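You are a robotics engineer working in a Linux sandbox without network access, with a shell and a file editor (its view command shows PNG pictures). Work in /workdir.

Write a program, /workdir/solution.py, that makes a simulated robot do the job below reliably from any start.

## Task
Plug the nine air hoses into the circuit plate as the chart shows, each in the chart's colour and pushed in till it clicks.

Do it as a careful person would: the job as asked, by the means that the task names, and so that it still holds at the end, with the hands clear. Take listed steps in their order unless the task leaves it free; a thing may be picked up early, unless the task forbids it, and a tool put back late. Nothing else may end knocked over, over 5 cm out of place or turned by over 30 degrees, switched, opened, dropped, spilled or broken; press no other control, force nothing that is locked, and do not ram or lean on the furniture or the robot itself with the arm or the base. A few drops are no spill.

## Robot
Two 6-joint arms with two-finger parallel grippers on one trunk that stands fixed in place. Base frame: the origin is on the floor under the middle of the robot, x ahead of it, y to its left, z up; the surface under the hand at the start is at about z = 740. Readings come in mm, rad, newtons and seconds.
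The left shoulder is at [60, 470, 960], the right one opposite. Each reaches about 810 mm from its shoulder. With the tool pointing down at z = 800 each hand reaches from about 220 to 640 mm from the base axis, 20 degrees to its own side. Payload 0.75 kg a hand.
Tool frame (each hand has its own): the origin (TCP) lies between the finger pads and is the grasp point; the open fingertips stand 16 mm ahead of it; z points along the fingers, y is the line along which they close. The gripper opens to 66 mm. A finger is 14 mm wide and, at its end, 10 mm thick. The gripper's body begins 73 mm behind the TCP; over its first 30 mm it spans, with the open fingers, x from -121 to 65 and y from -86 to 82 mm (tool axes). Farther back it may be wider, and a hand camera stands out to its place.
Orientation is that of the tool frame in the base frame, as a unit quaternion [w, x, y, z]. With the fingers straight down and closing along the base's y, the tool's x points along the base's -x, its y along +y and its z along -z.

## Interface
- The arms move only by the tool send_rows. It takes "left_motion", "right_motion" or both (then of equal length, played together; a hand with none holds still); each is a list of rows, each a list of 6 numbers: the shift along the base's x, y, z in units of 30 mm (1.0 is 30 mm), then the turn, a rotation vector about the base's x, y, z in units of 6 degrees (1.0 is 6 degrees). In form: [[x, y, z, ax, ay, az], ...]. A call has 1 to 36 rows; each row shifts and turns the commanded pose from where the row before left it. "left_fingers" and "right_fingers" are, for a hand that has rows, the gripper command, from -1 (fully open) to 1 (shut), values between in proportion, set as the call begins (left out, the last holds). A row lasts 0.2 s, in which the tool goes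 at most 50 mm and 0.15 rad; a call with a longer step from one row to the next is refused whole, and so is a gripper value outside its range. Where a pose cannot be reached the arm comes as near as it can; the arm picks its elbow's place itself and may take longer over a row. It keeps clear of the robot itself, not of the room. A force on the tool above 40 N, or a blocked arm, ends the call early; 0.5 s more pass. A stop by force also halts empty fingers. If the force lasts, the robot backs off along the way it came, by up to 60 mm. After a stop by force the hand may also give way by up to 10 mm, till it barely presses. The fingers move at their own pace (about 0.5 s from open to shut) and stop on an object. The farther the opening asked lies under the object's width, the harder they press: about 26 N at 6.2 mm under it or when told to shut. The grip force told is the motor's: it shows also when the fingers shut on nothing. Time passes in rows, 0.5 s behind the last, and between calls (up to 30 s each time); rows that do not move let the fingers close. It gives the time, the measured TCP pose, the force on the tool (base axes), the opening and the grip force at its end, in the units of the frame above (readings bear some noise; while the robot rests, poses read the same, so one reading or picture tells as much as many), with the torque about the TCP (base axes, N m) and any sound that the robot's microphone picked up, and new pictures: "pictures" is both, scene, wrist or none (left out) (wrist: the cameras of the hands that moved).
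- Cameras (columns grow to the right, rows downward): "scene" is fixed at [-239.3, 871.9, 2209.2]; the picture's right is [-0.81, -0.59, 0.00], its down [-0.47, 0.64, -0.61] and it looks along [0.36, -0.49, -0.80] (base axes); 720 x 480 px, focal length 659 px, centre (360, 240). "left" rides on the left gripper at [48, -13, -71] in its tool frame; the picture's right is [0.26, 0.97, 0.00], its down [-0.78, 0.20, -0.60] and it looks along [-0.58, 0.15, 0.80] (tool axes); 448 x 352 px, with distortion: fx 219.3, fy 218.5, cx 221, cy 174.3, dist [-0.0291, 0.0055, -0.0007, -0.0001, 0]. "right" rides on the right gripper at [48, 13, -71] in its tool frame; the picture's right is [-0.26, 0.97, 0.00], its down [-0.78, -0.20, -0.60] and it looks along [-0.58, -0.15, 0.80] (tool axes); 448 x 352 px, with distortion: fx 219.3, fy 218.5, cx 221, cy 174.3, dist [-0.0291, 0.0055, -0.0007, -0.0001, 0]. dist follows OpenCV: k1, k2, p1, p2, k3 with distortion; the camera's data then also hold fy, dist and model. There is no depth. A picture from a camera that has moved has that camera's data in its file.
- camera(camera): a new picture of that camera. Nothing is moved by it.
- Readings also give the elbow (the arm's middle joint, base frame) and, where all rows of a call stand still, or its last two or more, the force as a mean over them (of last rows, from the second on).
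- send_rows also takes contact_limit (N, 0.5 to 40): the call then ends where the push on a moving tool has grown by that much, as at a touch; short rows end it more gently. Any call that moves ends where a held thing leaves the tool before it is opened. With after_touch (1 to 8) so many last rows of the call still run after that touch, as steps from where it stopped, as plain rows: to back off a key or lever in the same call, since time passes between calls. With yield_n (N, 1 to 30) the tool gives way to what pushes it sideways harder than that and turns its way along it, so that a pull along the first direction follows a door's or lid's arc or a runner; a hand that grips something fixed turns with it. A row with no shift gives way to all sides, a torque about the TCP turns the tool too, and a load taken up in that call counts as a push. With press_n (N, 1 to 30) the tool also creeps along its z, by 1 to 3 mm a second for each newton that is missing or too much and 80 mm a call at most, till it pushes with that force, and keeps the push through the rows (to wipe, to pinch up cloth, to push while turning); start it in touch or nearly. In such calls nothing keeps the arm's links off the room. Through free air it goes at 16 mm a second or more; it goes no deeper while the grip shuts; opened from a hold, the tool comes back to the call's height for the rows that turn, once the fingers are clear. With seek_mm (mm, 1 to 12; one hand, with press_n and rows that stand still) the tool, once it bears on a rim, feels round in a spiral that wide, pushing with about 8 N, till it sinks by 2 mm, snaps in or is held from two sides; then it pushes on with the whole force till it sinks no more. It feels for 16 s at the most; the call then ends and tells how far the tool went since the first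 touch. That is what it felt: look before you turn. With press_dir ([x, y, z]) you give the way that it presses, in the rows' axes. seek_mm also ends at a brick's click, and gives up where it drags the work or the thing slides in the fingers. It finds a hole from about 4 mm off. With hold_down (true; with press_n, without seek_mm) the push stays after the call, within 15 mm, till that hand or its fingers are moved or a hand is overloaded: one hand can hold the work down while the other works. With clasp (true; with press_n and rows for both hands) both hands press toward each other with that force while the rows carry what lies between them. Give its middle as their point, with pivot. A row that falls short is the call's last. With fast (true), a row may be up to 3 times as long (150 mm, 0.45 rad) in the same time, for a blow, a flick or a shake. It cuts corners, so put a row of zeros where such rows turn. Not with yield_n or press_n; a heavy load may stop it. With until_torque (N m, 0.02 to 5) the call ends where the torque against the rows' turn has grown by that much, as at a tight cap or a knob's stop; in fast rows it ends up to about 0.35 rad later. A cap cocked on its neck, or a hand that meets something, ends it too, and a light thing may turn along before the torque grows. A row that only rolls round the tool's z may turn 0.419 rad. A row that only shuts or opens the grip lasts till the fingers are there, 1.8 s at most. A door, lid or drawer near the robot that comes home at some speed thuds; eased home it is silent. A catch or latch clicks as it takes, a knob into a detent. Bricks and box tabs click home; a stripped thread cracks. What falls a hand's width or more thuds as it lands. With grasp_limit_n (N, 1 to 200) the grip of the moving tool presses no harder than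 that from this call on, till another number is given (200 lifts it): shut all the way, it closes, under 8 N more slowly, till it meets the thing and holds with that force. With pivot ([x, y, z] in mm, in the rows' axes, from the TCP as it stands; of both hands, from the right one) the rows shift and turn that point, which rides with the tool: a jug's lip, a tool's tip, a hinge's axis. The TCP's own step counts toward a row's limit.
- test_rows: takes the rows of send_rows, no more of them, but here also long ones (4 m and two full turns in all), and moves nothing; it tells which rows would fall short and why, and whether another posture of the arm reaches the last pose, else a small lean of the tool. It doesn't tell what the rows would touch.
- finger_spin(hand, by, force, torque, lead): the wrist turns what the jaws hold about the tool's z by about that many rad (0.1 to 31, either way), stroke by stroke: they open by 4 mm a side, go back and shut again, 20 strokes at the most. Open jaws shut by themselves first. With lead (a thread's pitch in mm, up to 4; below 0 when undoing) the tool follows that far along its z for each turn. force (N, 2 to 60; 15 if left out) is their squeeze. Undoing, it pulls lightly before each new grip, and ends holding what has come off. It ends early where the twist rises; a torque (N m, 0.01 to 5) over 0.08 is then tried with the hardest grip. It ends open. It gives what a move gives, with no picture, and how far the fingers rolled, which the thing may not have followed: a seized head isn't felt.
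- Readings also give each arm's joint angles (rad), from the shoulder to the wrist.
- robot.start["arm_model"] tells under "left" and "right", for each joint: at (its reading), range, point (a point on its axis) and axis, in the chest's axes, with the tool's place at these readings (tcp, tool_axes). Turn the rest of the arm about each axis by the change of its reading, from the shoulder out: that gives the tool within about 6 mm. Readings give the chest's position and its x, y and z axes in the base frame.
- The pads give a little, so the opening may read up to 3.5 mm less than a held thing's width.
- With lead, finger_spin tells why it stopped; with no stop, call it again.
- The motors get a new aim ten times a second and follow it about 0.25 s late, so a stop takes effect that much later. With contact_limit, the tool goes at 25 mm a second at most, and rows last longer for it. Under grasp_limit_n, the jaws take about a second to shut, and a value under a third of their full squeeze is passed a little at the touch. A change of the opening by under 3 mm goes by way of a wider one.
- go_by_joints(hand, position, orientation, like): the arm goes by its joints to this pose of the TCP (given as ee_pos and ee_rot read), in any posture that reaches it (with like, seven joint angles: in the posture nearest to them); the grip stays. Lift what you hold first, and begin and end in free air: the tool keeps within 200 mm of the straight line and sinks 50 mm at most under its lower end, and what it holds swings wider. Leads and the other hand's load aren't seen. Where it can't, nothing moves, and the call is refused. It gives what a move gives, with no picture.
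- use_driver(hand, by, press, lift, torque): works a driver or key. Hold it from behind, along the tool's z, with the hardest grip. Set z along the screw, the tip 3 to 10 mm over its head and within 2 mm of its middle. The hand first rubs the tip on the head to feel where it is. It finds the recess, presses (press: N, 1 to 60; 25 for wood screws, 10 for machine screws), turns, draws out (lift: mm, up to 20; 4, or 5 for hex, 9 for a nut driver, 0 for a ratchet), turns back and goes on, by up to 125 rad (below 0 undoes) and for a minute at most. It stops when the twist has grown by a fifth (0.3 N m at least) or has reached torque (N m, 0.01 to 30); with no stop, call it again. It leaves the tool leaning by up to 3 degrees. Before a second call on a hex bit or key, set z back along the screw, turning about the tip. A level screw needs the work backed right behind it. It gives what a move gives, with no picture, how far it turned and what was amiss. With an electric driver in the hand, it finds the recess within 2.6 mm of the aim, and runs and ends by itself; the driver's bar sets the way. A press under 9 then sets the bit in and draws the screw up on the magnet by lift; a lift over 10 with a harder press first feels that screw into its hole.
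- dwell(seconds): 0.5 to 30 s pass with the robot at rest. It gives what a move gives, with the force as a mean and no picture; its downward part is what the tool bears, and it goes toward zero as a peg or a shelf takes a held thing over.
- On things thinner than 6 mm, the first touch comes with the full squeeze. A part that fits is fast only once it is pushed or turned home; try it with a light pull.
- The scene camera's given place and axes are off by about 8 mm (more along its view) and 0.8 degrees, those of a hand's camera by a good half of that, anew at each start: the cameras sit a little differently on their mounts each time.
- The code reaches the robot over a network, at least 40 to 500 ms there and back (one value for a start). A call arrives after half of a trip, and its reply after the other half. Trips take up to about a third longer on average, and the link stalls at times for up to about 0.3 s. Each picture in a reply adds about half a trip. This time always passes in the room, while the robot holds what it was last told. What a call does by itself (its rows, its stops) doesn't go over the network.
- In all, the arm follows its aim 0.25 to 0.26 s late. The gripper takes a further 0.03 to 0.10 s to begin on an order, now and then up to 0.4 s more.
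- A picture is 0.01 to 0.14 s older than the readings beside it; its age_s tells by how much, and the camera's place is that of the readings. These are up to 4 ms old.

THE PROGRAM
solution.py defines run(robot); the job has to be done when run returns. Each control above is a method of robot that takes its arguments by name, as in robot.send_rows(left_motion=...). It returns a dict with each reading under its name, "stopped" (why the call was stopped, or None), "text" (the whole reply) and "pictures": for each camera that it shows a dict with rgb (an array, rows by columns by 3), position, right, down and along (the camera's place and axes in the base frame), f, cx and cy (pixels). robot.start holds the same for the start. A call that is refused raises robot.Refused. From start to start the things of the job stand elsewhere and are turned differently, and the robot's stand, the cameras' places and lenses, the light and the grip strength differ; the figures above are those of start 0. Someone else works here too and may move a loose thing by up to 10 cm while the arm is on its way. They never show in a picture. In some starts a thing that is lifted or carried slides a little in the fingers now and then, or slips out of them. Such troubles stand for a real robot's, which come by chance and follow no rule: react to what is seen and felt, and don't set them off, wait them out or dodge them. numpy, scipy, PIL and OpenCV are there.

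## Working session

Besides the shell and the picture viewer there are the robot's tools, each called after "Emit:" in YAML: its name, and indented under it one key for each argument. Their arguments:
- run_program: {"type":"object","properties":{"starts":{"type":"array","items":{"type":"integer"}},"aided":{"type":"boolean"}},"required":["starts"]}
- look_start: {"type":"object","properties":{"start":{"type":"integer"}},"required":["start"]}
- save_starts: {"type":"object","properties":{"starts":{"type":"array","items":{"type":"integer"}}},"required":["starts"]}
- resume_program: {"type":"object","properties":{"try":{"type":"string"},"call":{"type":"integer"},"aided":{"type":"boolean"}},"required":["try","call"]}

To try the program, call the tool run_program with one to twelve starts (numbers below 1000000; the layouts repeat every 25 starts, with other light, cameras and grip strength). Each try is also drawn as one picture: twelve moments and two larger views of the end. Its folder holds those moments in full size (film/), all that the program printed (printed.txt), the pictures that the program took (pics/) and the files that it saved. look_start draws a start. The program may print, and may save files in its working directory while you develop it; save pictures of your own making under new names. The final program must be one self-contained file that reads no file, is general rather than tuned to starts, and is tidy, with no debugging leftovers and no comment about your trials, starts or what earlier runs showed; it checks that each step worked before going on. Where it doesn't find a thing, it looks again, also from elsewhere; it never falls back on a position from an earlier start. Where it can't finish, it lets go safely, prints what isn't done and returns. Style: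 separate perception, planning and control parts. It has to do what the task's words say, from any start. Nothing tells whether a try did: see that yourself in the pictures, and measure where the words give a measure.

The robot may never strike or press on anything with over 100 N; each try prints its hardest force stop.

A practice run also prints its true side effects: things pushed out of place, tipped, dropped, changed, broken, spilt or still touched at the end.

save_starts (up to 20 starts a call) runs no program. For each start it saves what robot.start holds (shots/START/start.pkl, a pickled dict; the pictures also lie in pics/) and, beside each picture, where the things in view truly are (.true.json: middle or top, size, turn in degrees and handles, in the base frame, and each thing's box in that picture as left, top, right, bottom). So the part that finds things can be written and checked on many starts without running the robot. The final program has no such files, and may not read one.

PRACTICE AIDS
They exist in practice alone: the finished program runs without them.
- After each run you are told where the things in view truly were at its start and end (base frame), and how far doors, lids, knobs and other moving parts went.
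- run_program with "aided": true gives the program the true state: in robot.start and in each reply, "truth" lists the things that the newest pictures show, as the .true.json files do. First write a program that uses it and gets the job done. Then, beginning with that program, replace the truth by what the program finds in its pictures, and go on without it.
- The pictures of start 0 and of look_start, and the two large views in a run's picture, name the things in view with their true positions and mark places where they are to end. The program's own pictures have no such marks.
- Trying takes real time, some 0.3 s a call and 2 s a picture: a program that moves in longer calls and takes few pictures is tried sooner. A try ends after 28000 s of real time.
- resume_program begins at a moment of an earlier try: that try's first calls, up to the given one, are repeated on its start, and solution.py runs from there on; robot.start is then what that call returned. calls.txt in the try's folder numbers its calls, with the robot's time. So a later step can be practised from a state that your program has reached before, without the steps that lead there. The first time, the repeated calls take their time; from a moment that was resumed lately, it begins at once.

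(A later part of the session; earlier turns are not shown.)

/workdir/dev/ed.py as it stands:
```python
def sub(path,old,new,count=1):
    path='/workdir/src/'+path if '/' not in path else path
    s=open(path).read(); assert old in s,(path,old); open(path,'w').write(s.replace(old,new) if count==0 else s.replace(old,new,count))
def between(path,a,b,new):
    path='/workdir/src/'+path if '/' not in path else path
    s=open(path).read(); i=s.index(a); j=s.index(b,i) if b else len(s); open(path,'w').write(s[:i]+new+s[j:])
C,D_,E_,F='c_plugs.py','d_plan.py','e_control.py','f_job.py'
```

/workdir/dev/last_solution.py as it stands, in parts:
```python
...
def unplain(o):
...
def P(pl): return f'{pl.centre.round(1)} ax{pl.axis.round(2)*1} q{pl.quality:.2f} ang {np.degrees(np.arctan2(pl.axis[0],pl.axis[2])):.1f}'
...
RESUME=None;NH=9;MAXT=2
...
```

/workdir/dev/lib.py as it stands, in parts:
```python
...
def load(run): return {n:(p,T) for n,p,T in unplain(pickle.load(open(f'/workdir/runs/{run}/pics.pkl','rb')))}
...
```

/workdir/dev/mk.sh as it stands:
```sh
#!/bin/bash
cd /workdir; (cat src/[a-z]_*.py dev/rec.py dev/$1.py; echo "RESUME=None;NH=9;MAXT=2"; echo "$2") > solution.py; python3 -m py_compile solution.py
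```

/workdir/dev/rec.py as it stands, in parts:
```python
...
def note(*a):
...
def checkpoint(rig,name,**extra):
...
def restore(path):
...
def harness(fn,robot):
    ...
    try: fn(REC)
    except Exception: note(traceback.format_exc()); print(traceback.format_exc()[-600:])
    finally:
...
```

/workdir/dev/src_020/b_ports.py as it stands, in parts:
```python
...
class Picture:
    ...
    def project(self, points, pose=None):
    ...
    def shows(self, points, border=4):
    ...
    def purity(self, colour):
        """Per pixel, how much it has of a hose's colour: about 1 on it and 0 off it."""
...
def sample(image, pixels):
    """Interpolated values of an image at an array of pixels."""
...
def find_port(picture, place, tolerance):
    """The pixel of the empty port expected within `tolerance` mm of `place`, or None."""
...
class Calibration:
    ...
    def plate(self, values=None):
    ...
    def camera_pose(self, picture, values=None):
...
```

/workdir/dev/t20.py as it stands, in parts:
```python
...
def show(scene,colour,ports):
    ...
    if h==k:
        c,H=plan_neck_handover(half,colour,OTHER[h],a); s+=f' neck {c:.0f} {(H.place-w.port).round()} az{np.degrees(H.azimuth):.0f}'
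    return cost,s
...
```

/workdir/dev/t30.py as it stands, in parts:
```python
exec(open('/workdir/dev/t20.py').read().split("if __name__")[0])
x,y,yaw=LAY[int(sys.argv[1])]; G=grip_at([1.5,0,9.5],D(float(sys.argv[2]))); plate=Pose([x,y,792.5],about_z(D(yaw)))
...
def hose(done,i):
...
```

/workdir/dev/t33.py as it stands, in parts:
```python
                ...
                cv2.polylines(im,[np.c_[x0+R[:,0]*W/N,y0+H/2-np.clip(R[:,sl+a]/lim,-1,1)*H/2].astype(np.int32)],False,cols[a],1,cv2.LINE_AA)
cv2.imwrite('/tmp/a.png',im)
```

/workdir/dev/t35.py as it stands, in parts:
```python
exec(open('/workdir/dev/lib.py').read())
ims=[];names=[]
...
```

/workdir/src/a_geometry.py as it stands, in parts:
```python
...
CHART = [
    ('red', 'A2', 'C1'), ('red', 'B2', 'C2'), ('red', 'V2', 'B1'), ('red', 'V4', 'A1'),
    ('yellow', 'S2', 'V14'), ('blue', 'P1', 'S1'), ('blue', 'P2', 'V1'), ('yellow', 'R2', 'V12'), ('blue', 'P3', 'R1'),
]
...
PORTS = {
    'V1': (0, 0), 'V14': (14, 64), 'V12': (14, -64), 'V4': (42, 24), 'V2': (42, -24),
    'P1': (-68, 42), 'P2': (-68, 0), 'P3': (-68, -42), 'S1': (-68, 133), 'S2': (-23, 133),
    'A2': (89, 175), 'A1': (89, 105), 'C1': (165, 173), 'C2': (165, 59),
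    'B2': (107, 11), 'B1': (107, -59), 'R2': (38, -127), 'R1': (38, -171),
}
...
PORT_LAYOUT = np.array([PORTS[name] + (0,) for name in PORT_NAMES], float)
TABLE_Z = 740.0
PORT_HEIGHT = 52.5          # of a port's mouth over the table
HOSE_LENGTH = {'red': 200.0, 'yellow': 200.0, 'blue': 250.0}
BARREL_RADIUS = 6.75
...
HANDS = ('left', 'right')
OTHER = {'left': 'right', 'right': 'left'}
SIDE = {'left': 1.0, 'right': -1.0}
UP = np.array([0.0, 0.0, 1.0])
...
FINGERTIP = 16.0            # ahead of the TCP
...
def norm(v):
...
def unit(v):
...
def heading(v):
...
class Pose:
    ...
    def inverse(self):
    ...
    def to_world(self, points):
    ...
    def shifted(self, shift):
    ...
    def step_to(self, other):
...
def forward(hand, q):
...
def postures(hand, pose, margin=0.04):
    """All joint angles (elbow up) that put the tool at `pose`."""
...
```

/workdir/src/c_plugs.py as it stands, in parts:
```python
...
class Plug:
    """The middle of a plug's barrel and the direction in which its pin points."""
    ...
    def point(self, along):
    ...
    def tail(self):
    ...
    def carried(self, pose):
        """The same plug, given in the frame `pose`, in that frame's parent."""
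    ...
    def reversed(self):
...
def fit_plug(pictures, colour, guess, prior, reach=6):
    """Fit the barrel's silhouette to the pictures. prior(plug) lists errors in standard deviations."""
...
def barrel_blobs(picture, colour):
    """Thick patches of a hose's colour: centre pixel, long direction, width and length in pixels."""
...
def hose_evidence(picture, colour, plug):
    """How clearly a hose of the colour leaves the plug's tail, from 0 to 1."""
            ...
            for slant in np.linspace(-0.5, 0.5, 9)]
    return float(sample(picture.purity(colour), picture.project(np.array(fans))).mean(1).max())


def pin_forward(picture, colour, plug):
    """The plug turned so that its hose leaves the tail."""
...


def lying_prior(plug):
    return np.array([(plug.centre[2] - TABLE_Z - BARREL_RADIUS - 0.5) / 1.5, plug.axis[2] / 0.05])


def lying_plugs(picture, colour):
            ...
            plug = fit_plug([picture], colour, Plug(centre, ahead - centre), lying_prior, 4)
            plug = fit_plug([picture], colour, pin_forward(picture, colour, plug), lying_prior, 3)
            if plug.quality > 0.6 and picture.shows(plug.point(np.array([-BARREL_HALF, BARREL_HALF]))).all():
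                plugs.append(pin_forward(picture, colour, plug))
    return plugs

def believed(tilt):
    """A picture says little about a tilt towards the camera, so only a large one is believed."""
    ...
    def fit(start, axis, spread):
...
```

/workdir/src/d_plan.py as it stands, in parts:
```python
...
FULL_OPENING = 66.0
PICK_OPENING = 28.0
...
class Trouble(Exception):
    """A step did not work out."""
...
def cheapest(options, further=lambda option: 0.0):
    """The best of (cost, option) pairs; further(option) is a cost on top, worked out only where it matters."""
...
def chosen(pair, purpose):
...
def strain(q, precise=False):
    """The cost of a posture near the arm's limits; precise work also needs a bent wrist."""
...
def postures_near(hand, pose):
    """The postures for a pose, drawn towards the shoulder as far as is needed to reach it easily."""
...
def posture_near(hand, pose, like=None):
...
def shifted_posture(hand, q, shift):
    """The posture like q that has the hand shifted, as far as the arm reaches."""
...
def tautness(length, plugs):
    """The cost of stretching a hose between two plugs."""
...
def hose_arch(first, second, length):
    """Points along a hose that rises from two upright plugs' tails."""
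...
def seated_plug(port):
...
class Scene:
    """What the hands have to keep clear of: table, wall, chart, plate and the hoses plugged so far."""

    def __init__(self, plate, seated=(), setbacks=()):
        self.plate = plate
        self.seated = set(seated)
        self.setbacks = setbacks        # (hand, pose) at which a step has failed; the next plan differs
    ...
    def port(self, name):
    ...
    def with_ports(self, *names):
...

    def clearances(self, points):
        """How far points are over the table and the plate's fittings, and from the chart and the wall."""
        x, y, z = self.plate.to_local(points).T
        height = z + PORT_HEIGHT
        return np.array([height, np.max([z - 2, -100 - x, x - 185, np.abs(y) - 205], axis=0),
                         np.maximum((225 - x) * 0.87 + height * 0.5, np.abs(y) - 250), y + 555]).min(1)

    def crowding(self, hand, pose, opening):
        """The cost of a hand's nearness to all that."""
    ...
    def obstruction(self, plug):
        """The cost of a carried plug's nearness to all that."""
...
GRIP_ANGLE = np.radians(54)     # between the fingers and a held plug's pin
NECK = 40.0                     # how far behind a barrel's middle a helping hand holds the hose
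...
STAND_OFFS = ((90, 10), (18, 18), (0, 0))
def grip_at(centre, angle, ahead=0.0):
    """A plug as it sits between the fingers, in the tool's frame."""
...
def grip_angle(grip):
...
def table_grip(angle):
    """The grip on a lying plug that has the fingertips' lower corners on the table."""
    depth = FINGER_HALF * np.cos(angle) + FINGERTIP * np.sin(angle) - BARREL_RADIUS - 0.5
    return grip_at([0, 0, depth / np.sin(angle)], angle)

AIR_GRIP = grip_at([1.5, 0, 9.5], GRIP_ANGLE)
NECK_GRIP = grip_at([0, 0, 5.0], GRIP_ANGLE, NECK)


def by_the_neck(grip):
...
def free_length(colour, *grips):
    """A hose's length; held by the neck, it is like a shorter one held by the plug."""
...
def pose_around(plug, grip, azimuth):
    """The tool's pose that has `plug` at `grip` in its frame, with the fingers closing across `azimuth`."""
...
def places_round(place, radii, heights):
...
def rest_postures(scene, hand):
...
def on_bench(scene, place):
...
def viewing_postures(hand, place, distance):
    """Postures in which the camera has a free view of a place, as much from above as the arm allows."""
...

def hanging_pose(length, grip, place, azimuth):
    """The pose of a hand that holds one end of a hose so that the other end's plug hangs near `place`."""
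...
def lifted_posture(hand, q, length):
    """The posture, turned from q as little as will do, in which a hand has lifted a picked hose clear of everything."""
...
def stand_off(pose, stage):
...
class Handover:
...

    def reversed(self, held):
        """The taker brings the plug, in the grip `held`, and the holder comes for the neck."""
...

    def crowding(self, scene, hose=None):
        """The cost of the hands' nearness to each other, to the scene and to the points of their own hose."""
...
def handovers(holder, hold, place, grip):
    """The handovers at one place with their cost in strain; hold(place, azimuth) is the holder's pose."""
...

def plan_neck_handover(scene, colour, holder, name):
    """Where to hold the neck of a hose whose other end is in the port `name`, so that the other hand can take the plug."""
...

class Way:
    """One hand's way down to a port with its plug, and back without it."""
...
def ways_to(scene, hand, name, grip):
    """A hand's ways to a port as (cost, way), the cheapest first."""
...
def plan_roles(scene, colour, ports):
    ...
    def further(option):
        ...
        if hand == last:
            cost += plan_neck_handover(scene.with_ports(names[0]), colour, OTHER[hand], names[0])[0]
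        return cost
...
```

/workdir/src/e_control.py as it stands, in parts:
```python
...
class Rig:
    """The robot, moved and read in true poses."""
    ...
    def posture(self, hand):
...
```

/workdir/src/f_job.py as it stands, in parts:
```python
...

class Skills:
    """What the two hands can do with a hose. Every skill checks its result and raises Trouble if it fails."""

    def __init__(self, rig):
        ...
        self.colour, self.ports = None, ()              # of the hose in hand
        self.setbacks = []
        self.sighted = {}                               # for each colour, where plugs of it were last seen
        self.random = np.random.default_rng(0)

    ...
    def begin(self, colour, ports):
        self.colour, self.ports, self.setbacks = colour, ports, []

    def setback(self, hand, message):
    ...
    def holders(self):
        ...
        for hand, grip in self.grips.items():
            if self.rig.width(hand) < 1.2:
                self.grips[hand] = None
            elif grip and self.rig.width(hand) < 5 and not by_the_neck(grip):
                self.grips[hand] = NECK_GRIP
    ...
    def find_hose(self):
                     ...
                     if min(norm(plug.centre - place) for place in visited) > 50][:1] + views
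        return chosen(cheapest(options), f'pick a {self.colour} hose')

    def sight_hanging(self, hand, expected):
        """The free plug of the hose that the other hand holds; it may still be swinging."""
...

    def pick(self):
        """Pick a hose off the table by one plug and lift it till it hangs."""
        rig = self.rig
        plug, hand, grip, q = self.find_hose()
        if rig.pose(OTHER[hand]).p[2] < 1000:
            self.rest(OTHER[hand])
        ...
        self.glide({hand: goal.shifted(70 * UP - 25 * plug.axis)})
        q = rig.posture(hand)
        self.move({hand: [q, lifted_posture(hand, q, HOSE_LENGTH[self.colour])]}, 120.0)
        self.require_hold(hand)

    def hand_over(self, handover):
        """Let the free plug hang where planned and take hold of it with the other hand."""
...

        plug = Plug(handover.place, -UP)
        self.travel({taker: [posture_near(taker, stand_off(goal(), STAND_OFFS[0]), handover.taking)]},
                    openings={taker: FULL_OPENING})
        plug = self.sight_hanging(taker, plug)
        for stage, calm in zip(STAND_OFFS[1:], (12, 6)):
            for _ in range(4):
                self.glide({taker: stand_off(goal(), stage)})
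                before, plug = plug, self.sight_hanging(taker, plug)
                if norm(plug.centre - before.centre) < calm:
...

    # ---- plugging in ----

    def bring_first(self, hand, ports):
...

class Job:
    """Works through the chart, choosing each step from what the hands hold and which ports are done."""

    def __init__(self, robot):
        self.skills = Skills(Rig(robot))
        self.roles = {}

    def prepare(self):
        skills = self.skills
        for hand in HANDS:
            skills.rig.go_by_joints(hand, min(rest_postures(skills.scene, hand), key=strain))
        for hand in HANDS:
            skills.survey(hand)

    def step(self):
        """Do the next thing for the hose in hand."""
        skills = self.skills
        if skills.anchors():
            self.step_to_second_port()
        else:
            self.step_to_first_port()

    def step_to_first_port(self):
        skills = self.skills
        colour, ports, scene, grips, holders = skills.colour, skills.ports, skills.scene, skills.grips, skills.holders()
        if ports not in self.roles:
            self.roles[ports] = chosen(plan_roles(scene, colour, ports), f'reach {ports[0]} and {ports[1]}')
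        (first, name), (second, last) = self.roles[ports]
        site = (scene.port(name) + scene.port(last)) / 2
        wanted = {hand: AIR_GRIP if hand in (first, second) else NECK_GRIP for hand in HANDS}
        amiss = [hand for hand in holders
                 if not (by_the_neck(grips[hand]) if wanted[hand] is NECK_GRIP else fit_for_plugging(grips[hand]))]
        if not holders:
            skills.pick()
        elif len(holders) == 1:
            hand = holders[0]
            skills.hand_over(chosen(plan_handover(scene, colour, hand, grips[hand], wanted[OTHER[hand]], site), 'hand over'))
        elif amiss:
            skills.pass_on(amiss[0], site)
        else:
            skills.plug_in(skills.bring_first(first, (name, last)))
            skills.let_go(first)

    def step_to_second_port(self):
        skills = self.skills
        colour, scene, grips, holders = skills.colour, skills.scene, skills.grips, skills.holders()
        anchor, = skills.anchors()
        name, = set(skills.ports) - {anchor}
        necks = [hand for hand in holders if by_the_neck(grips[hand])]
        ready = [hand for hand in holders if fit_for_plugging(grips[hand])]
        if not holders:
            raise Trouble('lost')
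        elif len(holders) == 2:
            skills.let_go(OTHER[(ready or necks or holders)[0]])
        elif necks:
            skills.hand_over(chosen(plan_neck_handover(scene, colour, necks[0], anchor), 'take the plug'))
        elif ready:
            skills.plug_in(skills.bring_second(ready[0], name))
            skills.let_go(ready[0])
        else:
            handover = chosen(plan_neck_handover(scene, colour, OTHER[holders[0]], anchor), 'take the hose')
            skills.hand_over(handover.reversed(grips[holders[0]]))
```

View /workdir/v/m.png

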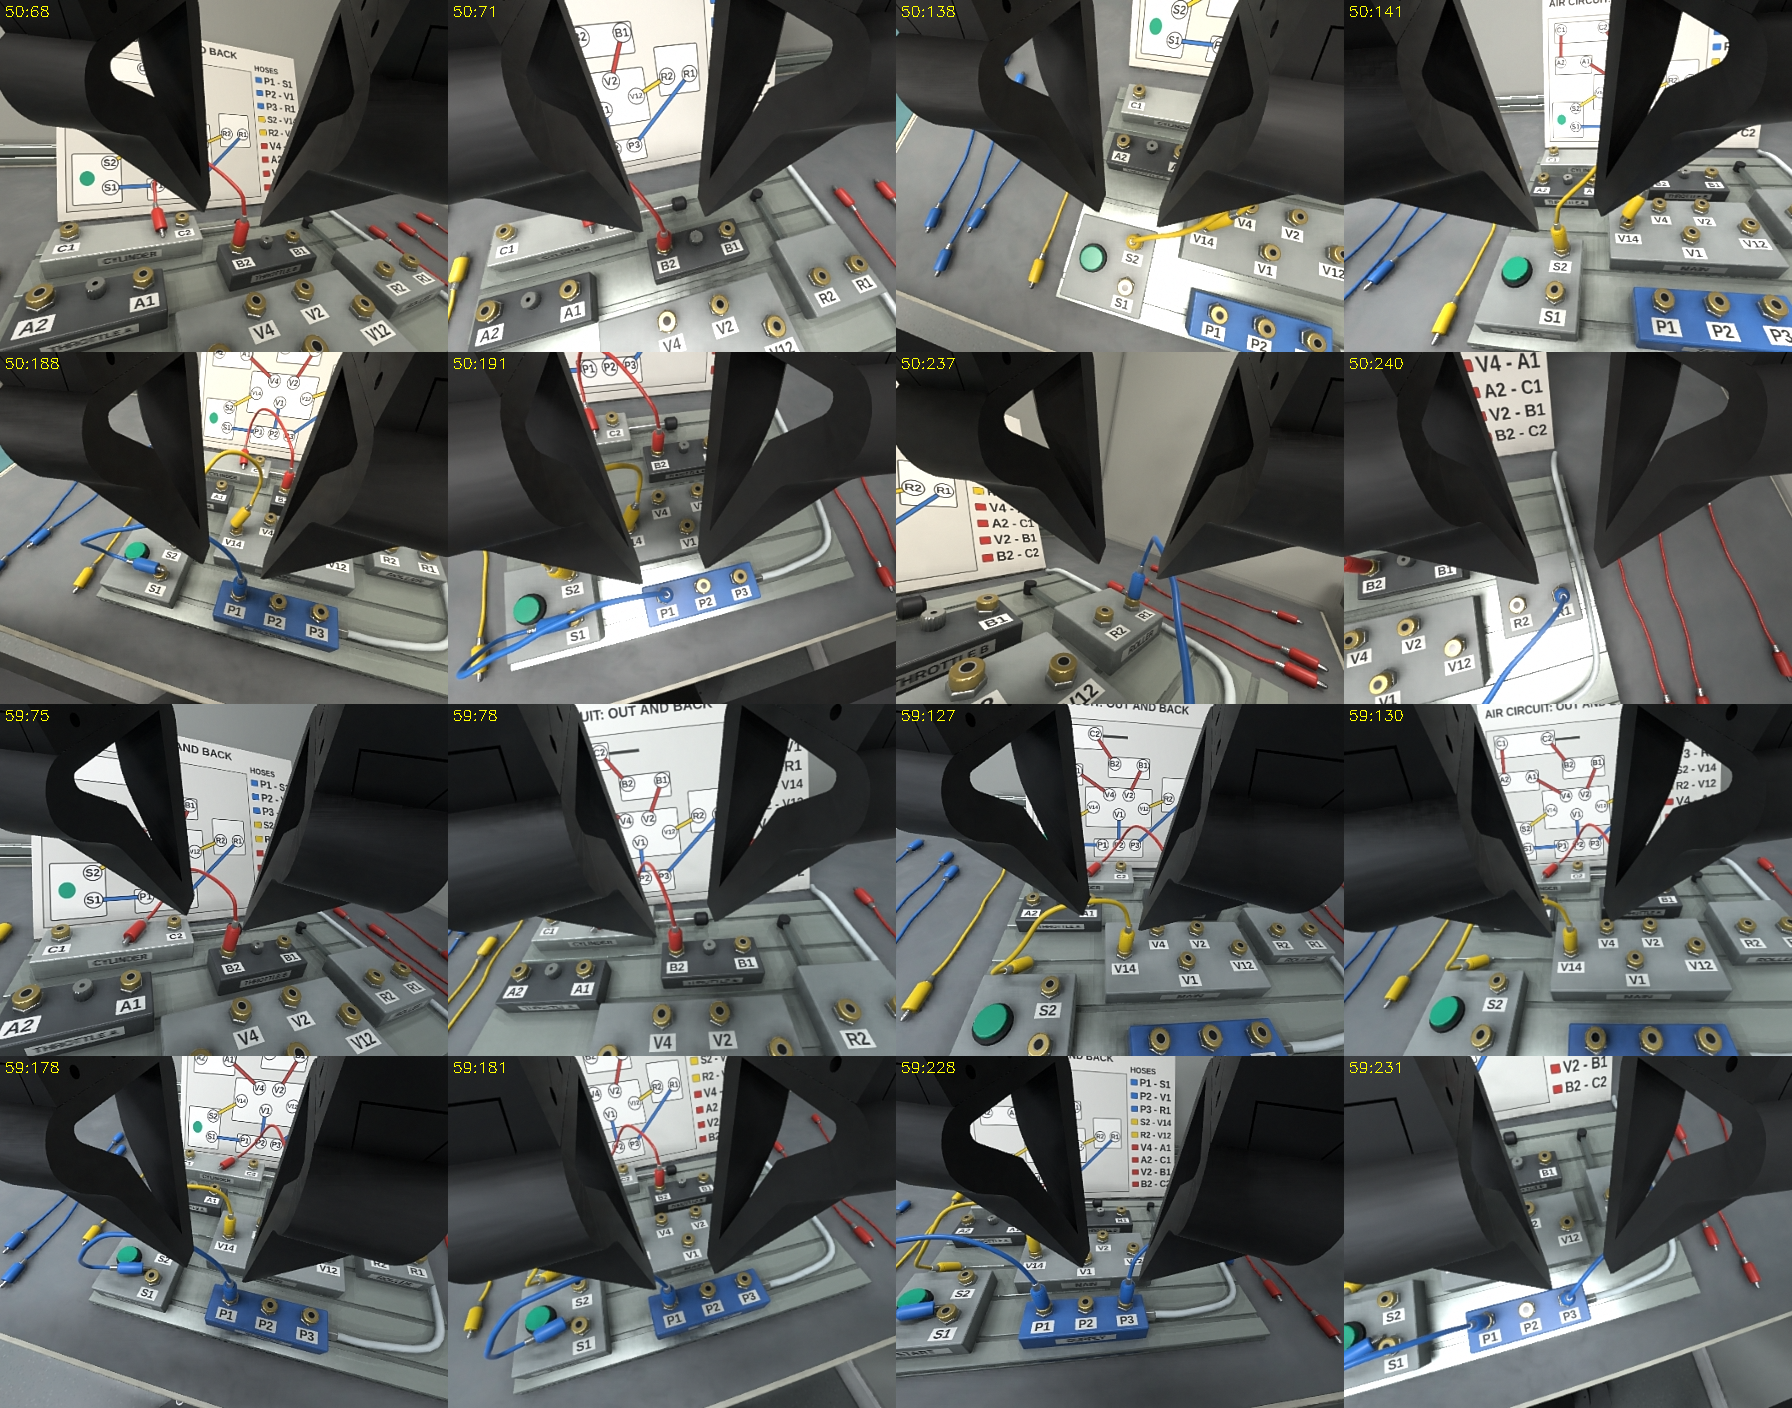

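```bash
cd /workdir; export OMP_NUM_THREADS=1 OPENBLAS_NUM_THREADS=1; cat > dev/t36.py <<'E'
exec(open('/workdir/dev/lib.py').read())
run='021_start50'; P=load(run); d=unplain(pickle.load(open(sorted(glob.glob(f'runs/{run}/cp_*.pkl'))[0],'rb'))); cal=d['rig'].calibration; plate=cal.plate()
pics=[P[n][0] for n in sorted(P)[:10]]
for p in pics: p.pose=cal.camera_pose(p)
S=2.5; X,Y=np.meshgrid(np.arange(215,-125,-1/S),np.arange(230,-250,-1/S),indexing='ij')
def ortho(h):
    W=plate.to_world(np.stack([X,Y,0*X+h],-1)); st=[]
    for p in pics:
        uv=p.project(W).astype(np.float32); c=cv2.remap(p.rgb,uv,None,cv2.INTER_LINEAR).astype(np.float32)
        ok=p.shows(W)&((uv[...,1]>200)|(abs(uv[...,0]-221)<45))
        c[~ok]=np.nan; st.append(c)
    return np.array(st)
import warnings; warnings.simplefilter('ignore')
for h in (-6,-7,-8,-9,-10,-11):
    st=ortho(h); g=st.mean(-1); m=np.nanmedian(g,0); print(h,np.nanmean(np.nanmedian(abs(g-m),0)[(abs(X-0)<50)&(abs(Y)<75)]))
im=np.nan_to_num(np.nanmedian(ortho(float(sys.argv[1])),0)).astype(np.uint8)[...,::-1].copy()
for x in range(-120,211,20):
    r=int((215-x)*S); cv2.line(im,(0,r),(12,r),(0,255,255)); cv2.putText(im,str(x),(14,r+4),0,.4,(0,255,255))
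    for y in range(-240,221,20): cv2.circle(im,(int((230-y)*S),r),1,(0,255,255),-1)
for y in range(-240,221,20): cv2.putText(im,str(y),(int((230-y)*S)-12,12),0,.4,(0,255,255))
cv2.imwrite('/tmp/a.png',im)
E
python3 dev/t36.py -8.5
```

```text
-6 17.74611
-7 17.276117
-8 16.651718
-9 16.018457
-10 15.468774
-11 14.6102085
```

View /tmp/a.png

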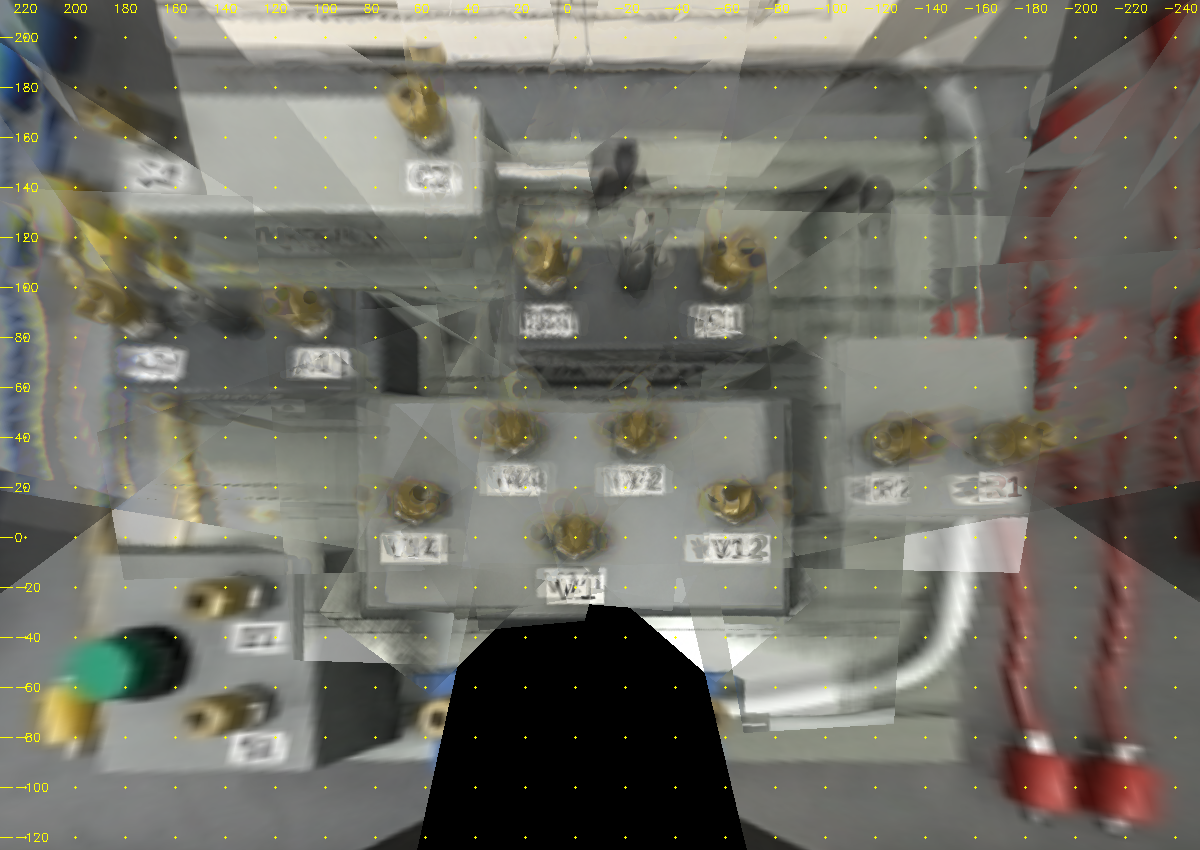

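```bash
cd /workdir; export OMP_NUM_THREADS=1 OPENBLAS_NUM_THREADS=1; sed -i 's/for h in (-6,-7,-8,-9,-10,-11):/for h in (-12,-13,-14,-15,-16,-18):/; s/pics=\[P\[n\]\[0\] for n in sorted(P)\[:10\]\]/pics=[P[n][0] for n in sorted(P)[:10]+[68,71,138,141,188,191,240]]/' dev/t36.py; python3 dev/t36.py -13.5
```

```text
-12 18.232264
-13 19.231009
-14 19.917852
-15 20.348392
-16 20.682407
-18 21.434895
```

View /tmp/a.png

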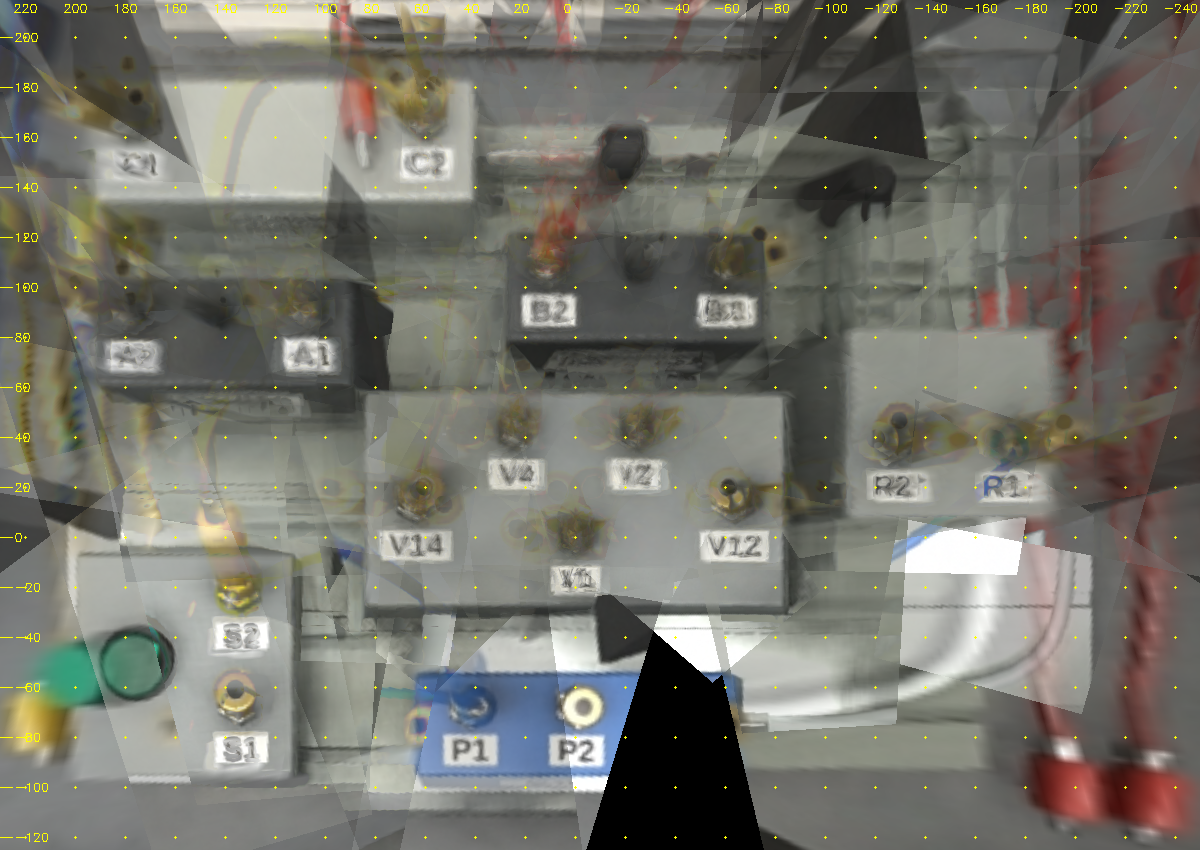

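```bash
cd /workdir; cat > /tmp/e2.py <<'E'
exec(open('dev/ed.py').read())
A='a_geometry.py'
sub(A,"TABLE_Z = 740.0\n",'''# Boxes in the plate's frame (x from and to, y from and to, top): one over the whole plate, and one for each part.
PLATE_OUTLINE = np.array([(-100, 185, -205, 205, 2)])
PLATE_PARTS = np.array([
    (-105, 190, -205, 205, -42), (-28, 57, -85, 85, -12), (-95, -54, -64, 64, -12), (-96, -6, 112, 199, -12),
    (61, 103, 88, 192, -12), (79, 121, -76, 28, -12), (135, 181, 41, 191, -12), (9, 83, -191, -108, -12),
    (-68, -32, 158, 194, 2), (79, 99, 130, 150, 2), (97, 117, -34, -14, 2), (148, 168, -30, 41, -12),
    (83, 145, -135, -100, -12), *((x - 8, x + 8, y - 8, y + 8, 0) for x, y in PORTS.values())])
TABLE_Z = 740.0
''')
# ---- perception ----
between(C,"def pin_forward(","def lying_prior",'''def pin_forward(pictures, colour, plug):
    """The plug turned so that its hose leaves the tail."""
    margin = max((hose_evidence(picture, colour, plug) - hose_evidence(picture, colour, plug.reversed())
                  for picture in pictures), key=abs)
    return Plug(plug.centre, plug.axis if margin > 0 else -plug.axis, plug.quality, abs(margin) < 0.4)


''')
sub(C,"pin_forward(picture, colour, plug), lying","pin_forward([picture], colour, plug), lying")
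sub(C,"plugs.append(pin_forward(picture, colour, plug))","plugs.append(pin_forward([picture], colour, plug))")
sub(C,"    return float(sample(picture.purity(colour), picture.project(np.array(fans))).mean(1).max())","    return float(sample(picture.purity(colour), picture.project(np.array(fans))).mean(1).max())")
sub(C,'''def believed(''','''def near_prior(expected, shift, turn):
    return lambda plug: np.r_[(plug.centre - expected.centre) / shift, (plug.axis - expected.axis) / turn]


def loose_plugs(pictures, colour):
    """The plugs of a colour, in any position, that two pictures from different places show."""
    plugs, origins = [], np.array([picture.pose.p for picture in pictures])
    for blobs in itertools.product(*(barrel_blobs(picture, colour) for picture in pictures)):
        rays = np.array([picture.rays([blob[0], blob[0] + blob[1]]) for picture, blob in zip(pictures, blobs)])
        depths = np.linalg.lstsq(rays[:, 0].T * [1, -1], origins[1] - origins[0], rcond=None)[0]
        points = origins + depths[:, None] * rays[:, 0]
        sizes = depths * [blob[2] for blob in blobs] / pictures[0].focal[0] / (2 * BARREL_RADIUS)
        if norm(points[0] - points[1]) < 8 and np.all((sizes > 0.65) & (sizes < 1.5)):
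            sight, across = unit(rays[0, 0]), unit(rays[0, 1] - rays[0, 0])
            guesses = [Plug(points.mean(0), np.cos(tilt) * across + np.sin(tilt) * sight) for tilt in (-1, -0.5, 0, 0.5, 1)]
            plug = max((fit_plug(pictures, colour, guess, near_prior(guess, 10, 1), 4) for guess in guesses),
                       key=lambda fit: fit.quality)
            plug = pin_forward(pictures, colour, plug)
            plugs.append(pin_forward(pictures, colour, fit_plug(pictures, colour, plug, near_prior(plug, 10, 1), 3)))
    return [plug for plug in plugs if plug.quality > 0.55]


def lies_flat(plug):
    return np.all(np.abs(lying_prior(plug)) < 3)


def shows_barrel(picture, colour, plug):
    """Whether a picture has the colour where it would show a plug's barrel."""
    return sample(picture.purity(colour), picture.project(plug.point(np.arange(-10, 5, 2)))).mean() > 0.3


def believed(''')
# ---- planning ----
sub(D_,'''    def __init__(self, plate, seated=(), setbacks=()):
        self.plate = plate
''','''    def __init__(self, plate, seated=(), setbacks=(), boxes=PLATE_OUTLINE):
        self.plate = plate
        self.boxes = boxes
''')
sub(D_,'''    def clearances(self''','''    def in_detail(self):
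        return Scene(self.plate, self.seated, self.setbacks, PLATE_PARTS)

    def clearances(self''')
sub(D_,'''        height = z + PORT_HEIGHT
        return np.array([height, np.max([z - 2, -100 - x, x - 185, np.abs(y) - 205], axis=0),
''','''        height = z + PORT_HEIGHT
        beyond = (np.array([x, x, y, y, z]).T[:, None] - self.boxes) * [-1, 1, -1, 1, 1]
        return np.array([height, beyond.max(2).min(1),
''')
sub(D_,"FINGER_HALF * np.cos(angle) + FINGERTIP","FINGER_HALF * abs(np.cos(angle)) + FINGERTIP")
sub(D_,'''def hanging_pose(''','''def plan_retrieval(scene, plug, reaching):
    """The easiest way to take a plug, however it lies, by its barrel or its neck: cost and (plug, hand, grip, posture).

    `reaching` is each hand's cost of getting the plug to its port; a hand that takes the neck leaves that to the other.
    """
    def further(option):
        _, hand, _, q = option
        return sum(scene.crowding(hand, stand_off(forward(hand, q), (back, 0)), PICK_OPENING) for back in (0, 30))

    options = []
    for hand, angle, azimuth in itertools.product(HANDS, GRIP_ANGLE + np.arange(4) * 0.3, np.radians(range(0, 360, 15))):
        for grip, cost in ((table_grip(angle), reaching[hand]), (neck_grip(angle), reaching[OTHER[hand]] + 10)):
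            pose = pose_around(plug, grip, azimuth)
            if pose.R[2, 2] < -0.4:
                options += [(cost + 25 * (angle - GRIP_ANGLE) + 30 * (1 - plug.quality) + 60 * plug.doubtful
                             + strain(q, True), (plug, hand, grip, q)) for q in postures(hand, pose)]
    return cheapest(options, further)


def hanging_pose(''')
sub(D_,'''AIR_GRIP = grip_at([1.5, 0, 9.5], GRIP_ANGLE)
NECK_GRIP = grip_at([0, 0, 5.0], GRIP_ANGLE, NECK)
''','''def neck_grip(angle):
    return grip_at([0, 0, 5.0], angle, NECK)


AIR_GRIP = grip_at([1.5, 0, 9.5], GRIP_ANGLE)
NECK_GRIP = neck_grip(GRIP_ANGLE)
''')
between(D_,"    def reversed(self, held):","    def crowding(self, scene, hose","")
between(D_,"def plan_neck_handover(","class Way:",'''def plan_anchored_handover(scene, colour, holder, held, name):
    """Where to hold a hose whose other end is in the port `name`, to pass from its neck to its plug or back."""
    def hold(place, azimuth):
        return pose_around(Plug(place, -UP), held, azimuth)

    def further(option):
        return option.crowding(scene, hose_arch(seated.tail, option.place + (NECK + 12) * UP, length)[:-2])

    seated, length = seated_plug(scene.port(name)), free_length(colour, NECK_GRIP)
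    grip = AIR_GRIP if by_the_neck(held) else NECK_GRIP
    places = [(tautness(length, [seated, Plug(place + (NECK - 6) * UP, -UP)]) + scene.obstruction(Plug(place, -UP)), place)
              for place in places_round(seated.centre, (60, 80, 100), (28, 48, 68, 88))]
    return cheapest([(base + cost, option) for base, place in places if base < 30
                     for cost, option in handovers(holder, hold, place, grip)], further)


''')
sub(D_,"plan_neck_handover(scene.with_ports(names[0]), colour, OTHER[hand], names[0])","plan_anchored_handover(scene.with_ports(names[0]), colour, OTHER[hand], NECK_GRIP, names[0])")
sub('/workdir/dev/t20.py',"plan_neck_handover(half,colour,OTHER[h],a)","plan_anchored_handover(half,colour,OTHER[h],NECK_GRIP,a)")
# ---- skills ----
sub(F,'''

class Skills:''','''# Where each hand looks when it checks the plugs, from the plate's origin.
REVIEW_VIEWS = {'left': [(-30, 90), (100, 120)], 'right': [(-20, -20), (50, -130), (110, 10)]}


class Skills:''')
sub(F,'''        self.setbacks = []
''','''        self.setbacks = []
        self.dropped_at = None                          # where the hose in hand has left the fingers
''')
sub(F,'''        self.colour, self.ports, self.setbacks = colour, ports, []
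''','''        self.colour, self.ports, self.setbacks, self.dropped_at = colour, ports, [], None
''')
sub(F,'''            if self.rig.width(hand) < 1.2:
                self.grips[hand] = None
''','''            if grip and self.rig.width(hand) < 1.2:
                self.grips[hand], self.dropped_at = None, self.rig.pose(hand).p
''')
sub(F,'''    def sight_hanging(''','''    def find_loose(self, centre, reaching):
        """Look round a place for a plug of the hose in hand, however it lies, that is in no port."""
        rig, scene, options = self.rig, self.scene.in_detail(), []
        seated = [seated_plug(scene.port(name)) for name in self.seated]
        for count, place in enumerate([centre] + places_round(centre, [110], [0])[::2], 1):
            hand = 'left' if place[1] > 0 else 'right'
            self.travel({hand: viewing_postures(hand, place, 260)}, 200.0, {hand: FULL_OPENING})
            pictures = [rig.look(hand)]
            self.travel({hand: [shifted_posture(hand, rig.posture(hand), 70 * SIDE[hand] * rig.pose(hand).R[:, 1])]})
            pictures.append(rig.look(hand))
            self.rest(hand)
            for plug in loose_plugs(pictures, self.colour):
                distance = norm(plug.centre - centre)
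                foreign = self.anchors() and (lies_flat(plug) or distance > HOSE_LENGTH[self.colour] + 20)
                note('loose', P(plug), plug.doubtful, foreign)
                if on_bench(scene, plug.centre) and not foreign and all(
                        norm(plug.centre - other.centre) > 10 for other in seated):
                    cost, option = plan_retrieval(scene, plug, reaching)
                    note('cost', cost)
                    options.append((cost + 0.1 * distance + 30 * lies_flat(plug), option))
            if cheapest(options)[0] < 25 + 15 * count:
                break
        return chosen(cheapest([option for option in options if option[0] < 400]), f'take the loose {self.colour} hose')

    def review(self):
        """Look over the plate; a port that is seen to be empty counts as not done."""
        colours = {name: colour for colour, *ports in CHART for name in ports}
        for hand, views in REVIEW_VIEWS.items():
            for view in views:
                scene = self.scene
                self.travel({hand: viewing_postures(hand, scene.plate.to_world([*view, 0]), 260)}, 200.0, {hand: FULL_OPENING})
                picture = self.rig.look(hand)
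                self.seated -= {name for name in self.seated if find_port(picture, scene.port(name), 3) is not None
                                and not shows_barrel(picture, colours[name], seated_plug(scene.port(name)))}
            self.rest(hand)

    def sight_hanging(''')
between(F,"        q = rig.posture(hand)\n        self.move({hand: [q, lifted","    def hand_over(",'''        self.lift(hand)

    def lift(self, hand):
        q = self.rig.posture(hand)
        self.move({hand: [q, lifted_posture(hand, q, HOSE_LENGTH[self.colour])]}, 120.0)
        self.require_hold(hand)

    def retrieve(self, centre, reaching):
        """Take hold again of a hose that has come to rest near a place on the plate."""
        rig = self.rig
        plug, hand, grip, q = self.find_loose(centre, reaching)
        note('retrieve', P(plug), hand, P(grip), q)
        planned = forward(hand, q)
        azimuth = heading(planned.R[:, 1]) - np.pi / 2
        self.travel({hand: [posture_near(hand, stand_off(planned, (70, 0)), q)]}, openings={hand: PICK_OPENING})
        for back in (30, 8):
            self.glide({hand: stand_off(pose_around(plug, grip, azimuth), (back, 0))}, 50.0)
            plug = fit_plug([rig.look(hand)], self.colour, plug, near_prior(plug, 2.5, 0.06), 10)
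            note('refit', P(plug))
            if plug.quality < 0.3:
                self.setbacks.append((hand, planned))
                raise Trouble('the plug is not where it was')
        rig.settle(hand, pose_around(plug, grip, azimuth), 1.5, 3)
        self.close(hand, plug)
        self.glide({hand: rig.pose(hand).shifted(60 * UP + 0.15 * (centre - plug.centre))}, 50.0)
        if not self.anchors():
            self.lift(hand)

''')
sub(F,'''        plug = Plug(handover.place, -UP)
        self.travel({taker: [posture_near(taker, stand_off(goal(), STAND_OFFS[0]), handover.taking)]},
                    openings={taker: FULL_OPENING})
        plug = self.sight_hanging(taker, plug)
''','''        def sight():
            if self.anchors() and by_the_neck(grip):
                return self.grips[handover.holder].carried(rig.pose(handover.holder))
            return self.sight_hanging(taker, plug)

        plug = Plug(handover.place, -UP)
        self.travel({taker: [posture_near(taker, stand_off(goal(), STAND_OFFS[0]), handover.taking)]},
                    openings={taker: FULL_OPENING})
        plug = sight()
''')
sub(F,"before, plug = plug, self.sight_hanging(taker, plug)","before, plug = plug, sight()")
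sub(F,'''    # ---- plugging in ----
''','''    def put_down(self):
        """Let go of the hose in hand; one that is in no port is laid on the table beside the plate."""
        holders = self.holders()
        for hand in holders[1:]:
            self.let_go(hand)
        if holders and not self.anchors():
            hand = holders[0]
            plug = Plug(np.r_[self.scene.plate.p[:2] + [-40, 300 * SIDE[hand]], TABLE_Z + 30], [-1, 0, 0])
            pose = pose_around(plug, AIR_GRIP, 0)
            self.travel({hand: postures_near(hand, pose.shifted([80, 0, HOSE_LENGTH[self.colour]]))})
            self.glide({hand: pose})
        for hand in holders[:1]:
            self.let_go(hand)

    # ---- plugging in ----
''')
between(F,"class Job:","    def step(self):",'''class Job:
    """Works through the chart, choosing each step from what the hands hold and which ports are done."""

    ROUNDS = 3
    STEPS_PER_HOSE = 24
    TROUBLES_PER_HOLD = 4       # after so many, the hose is put down and taken afresh

    def __init__(self, robot):
        self.skills = Skills(Rig(robot))
        self.roles = {}

    def run(self):
        if any(self.attempt(self.prepare) for _ in range(3)):
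            for _ in range(self.ROUNDS):
                for colour, ports in self.unfinished():
                    self.connect(colour, ports)
                self.attempt(self.skills.review)
                if not self.unfinished():
                    break
        self.attempt(self.skills.regroup)
        for colour, ports in self.unfinished():
            print(f'Not done: the {colour} hose from {ports[0]} to {ports[1]}.')
        if not self.unfinished():
            print('All nine hoses are plugged in.')

    def unfinished(self):
        """The hoses still to do, those with one end in a port first."""
        hoses = [(colour, tuple(ports)) for colour, *ports in CHART if not self.skills.seated.issuperset(ports)]
        return sorted(hoses, key=lambda hose: self.skills.seated.isdisjoint(hose[1]))

    def attempt(self, action):
        try:
            action()
        except (Trouble, self.skills.rig.robot.Refused) as trouble:
            print(f'Setback: {trouble}')
            return False
        return True

    def prepare(self):
        skills = self.skills
        for hand in HANDS:
            skills.rig.go_by_joints(hand, min(rest_postures(skills.scene, hand), key=strain))
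        for hand in HANDS:
            skills.survey(hand)

    def connect(self, colour, ports):
        """Plug in one hose, or leave it safely."""
        skills, troubles = self.skills, 0
        skills.begin(colour, ports)
        for _ in range(self.STEPS_PER_HOSE):
            if not self.attempt(self.step):
                troubles += 1
                self.attempt(skills.regroup)
                if troubles % self.TROUBLES_PER_HOLD == 0:
                    self.attempt(skills.put_down)
                    self.roles.pop(ports, None)
            if skills.seated.issuperset(ports) or troubles == 3 * self.TROUBLES_PER_HOLD:
                break
        if not self.attempt(skills.put_down):
            for hand in skills.holders():
                self.attempt(lambda: skills.let_go(hand))

''')
sub(F,'''        if not holders:
            skills.pick()
''','''        if not holders:
            self.fetch()
''')
between(F,"        if not holders:\n            raise Trouble('lost')",None,'''        if not holders:
            skills.retrieve(scene.port(anchor), {hand: cheapest(ways_to(scene, hand, name, AIR_GRIP))[0] for hand in HANDS})
        elif len(holders) == 2:
            skills.let_go(OTHER[(ready or necks or holders)[0]])
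        elif ready:
            skills.plug_in(skills.bring_second(ready[0], name))
            skills.let_go(ready[0])
        else:
            hand = holders[0]
            skills.hand_over(chosen(plan_anchored_handover(scene, colour, hand, grips[hand], anchor), 'change grips'))

    def fetch(self):
        """Get a hose in hand: one that has fallen on the plate, or else one from the table."""
        skills = self.skills
        middle, fallen = skills.scene.plate.to_world([40, 0, 0]), skills.dropped_at
        skills.dropped_at = None
        if fallen is not None and abs(fallen[1] - middle[1]) < 220:
            skills.retrieve(np.r_[fallen[:2], middle[2]], dict.fromkeys(HANDS, 0))
            return
        found = skills.find_hose()
        if found:
            skills.pick(*found)
        else:
            skills.retrieve(middle, dict.fromkeys(HANDS, 0))


def run(robot):
    Job(robot).run()
''')
sub(F,"        return chosen(cheapest(options), f'pick a {self.colour} hose')","        return cheapest(options)[1]")
sub(F,'''    def pick(self):
        """Pick a hose off the table by one plug and lift it till it hangs."""
        rig = self.rig
        plug, hand, grip, q = self.find_hose()
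''','''    def pick(self, plug, hand, grip, q):
        """Pick a hose off the table by one plug and lift it till it hangs."""
        rig = self.rig
''')
E
python3 /tmp/e2.py
cat > dev/x7.py <<'E'
E6=np.array([1,1,1,57,57,57])
def P(pl): return f'{pl.centre.round(1)} ax{pl.axis.round(2)*1} q{pl.quality:.2f} ang {np.degrees(np.arctan2(pl.axis[0],pl.axis[2])):.1f}'
def _wrap(cls,name,after=None):
    f=getattr(cls,name)
    def g(self,*a,**k):
        note('>>',name,*[x for x in a if isinstance(x,(str,tuple))]); r=f(self,*a,**k)
        if after: after(self,a,r)
        return r
    setattr(cls,name,g)
for _n in ('survey','pick','hand_over','let_go','pass_on','bring_first','bring_second','plug_in','regroup','retrieve','review','begin'): _wrap(Skills,_n)
_wrap(Skills,'close',lambda s,a,r: note('expected',P(a[1].carried(s.rig.pose(a[0]).inverse())),'got',P(s.grips[a[0]])))
_wrap(Skills,'find_hose',lambda s,a,r: r and note(P(r[0]),r[1],np.degrees(grip_angle(r[2])),r[0].doubtful))
_wrap(Rig,'settle',lambda s,a,r: note('left',s.pose(a[0]).step_to(a[1])*E6))
def save(job,name):
    sk=job.skills; checkpoint(sk.rig,name,state={k:v for k,v in sk.__dict__.items() if k not in('rig','random')},roles=job.roles)
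def reload(robot,path):
    d=restore(path); job=Job(robot); job.skills.rig=d['rig']; job.skills.__dict__.update(d['state']); job.roles=d['roles']; d['rig'].__dict__.setdefault('adrift',set()); return job
class Enough(Exception): pass
_step=Job.step
def _step2(self):
    save(self,str(REC.n)); _step(self)
Job.step=_step2
_print=print; _count=[0]
def print(*a):
    note('TROUBLE' if 'Setback' in a[0] else 'PRINT',*a); _print(REC.n,a[0][:80]); _count[0]+='Setback' in a[0]
    if _count[0]>MAXT: raise Enough()
def go(robot):
    try:
        if RESUME:
            job=reload(robot,RESUME); job.prepare=lambda: None
            if ONE: job.connect(job.skills.colour,job.skills.ports); save(job,str(REC.n)); return
        else: job=Job(robot)
        job.run(); save(job,str(REC.n))
    except Enough: pass
def run(robot): harness(go,robot)
E
sed -i 's/print(traceback.format_exc()\[-600:\])/__import__("builtins").print(traceback.format_exc()[-600:])/' dev/rec.py
sed -i 's/RESUME=None;NH=9;MAXT=2/RESUME=None;ONE=False;MAXT=12/' dev/mk.sh
grep -h CHECKPOINT runs/021_start5*/log.txt | awk '{printf "%s ", $3}'; dev/mk.sh x7 "RESUME='021_start50/cp_72.pkl';ONE=True;MAXT=3"
```

```text
63 72 133 142 183 192 232 241 64 73 117 126 167 176 215 224 70 79 122 131 173 182 223 232 
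```

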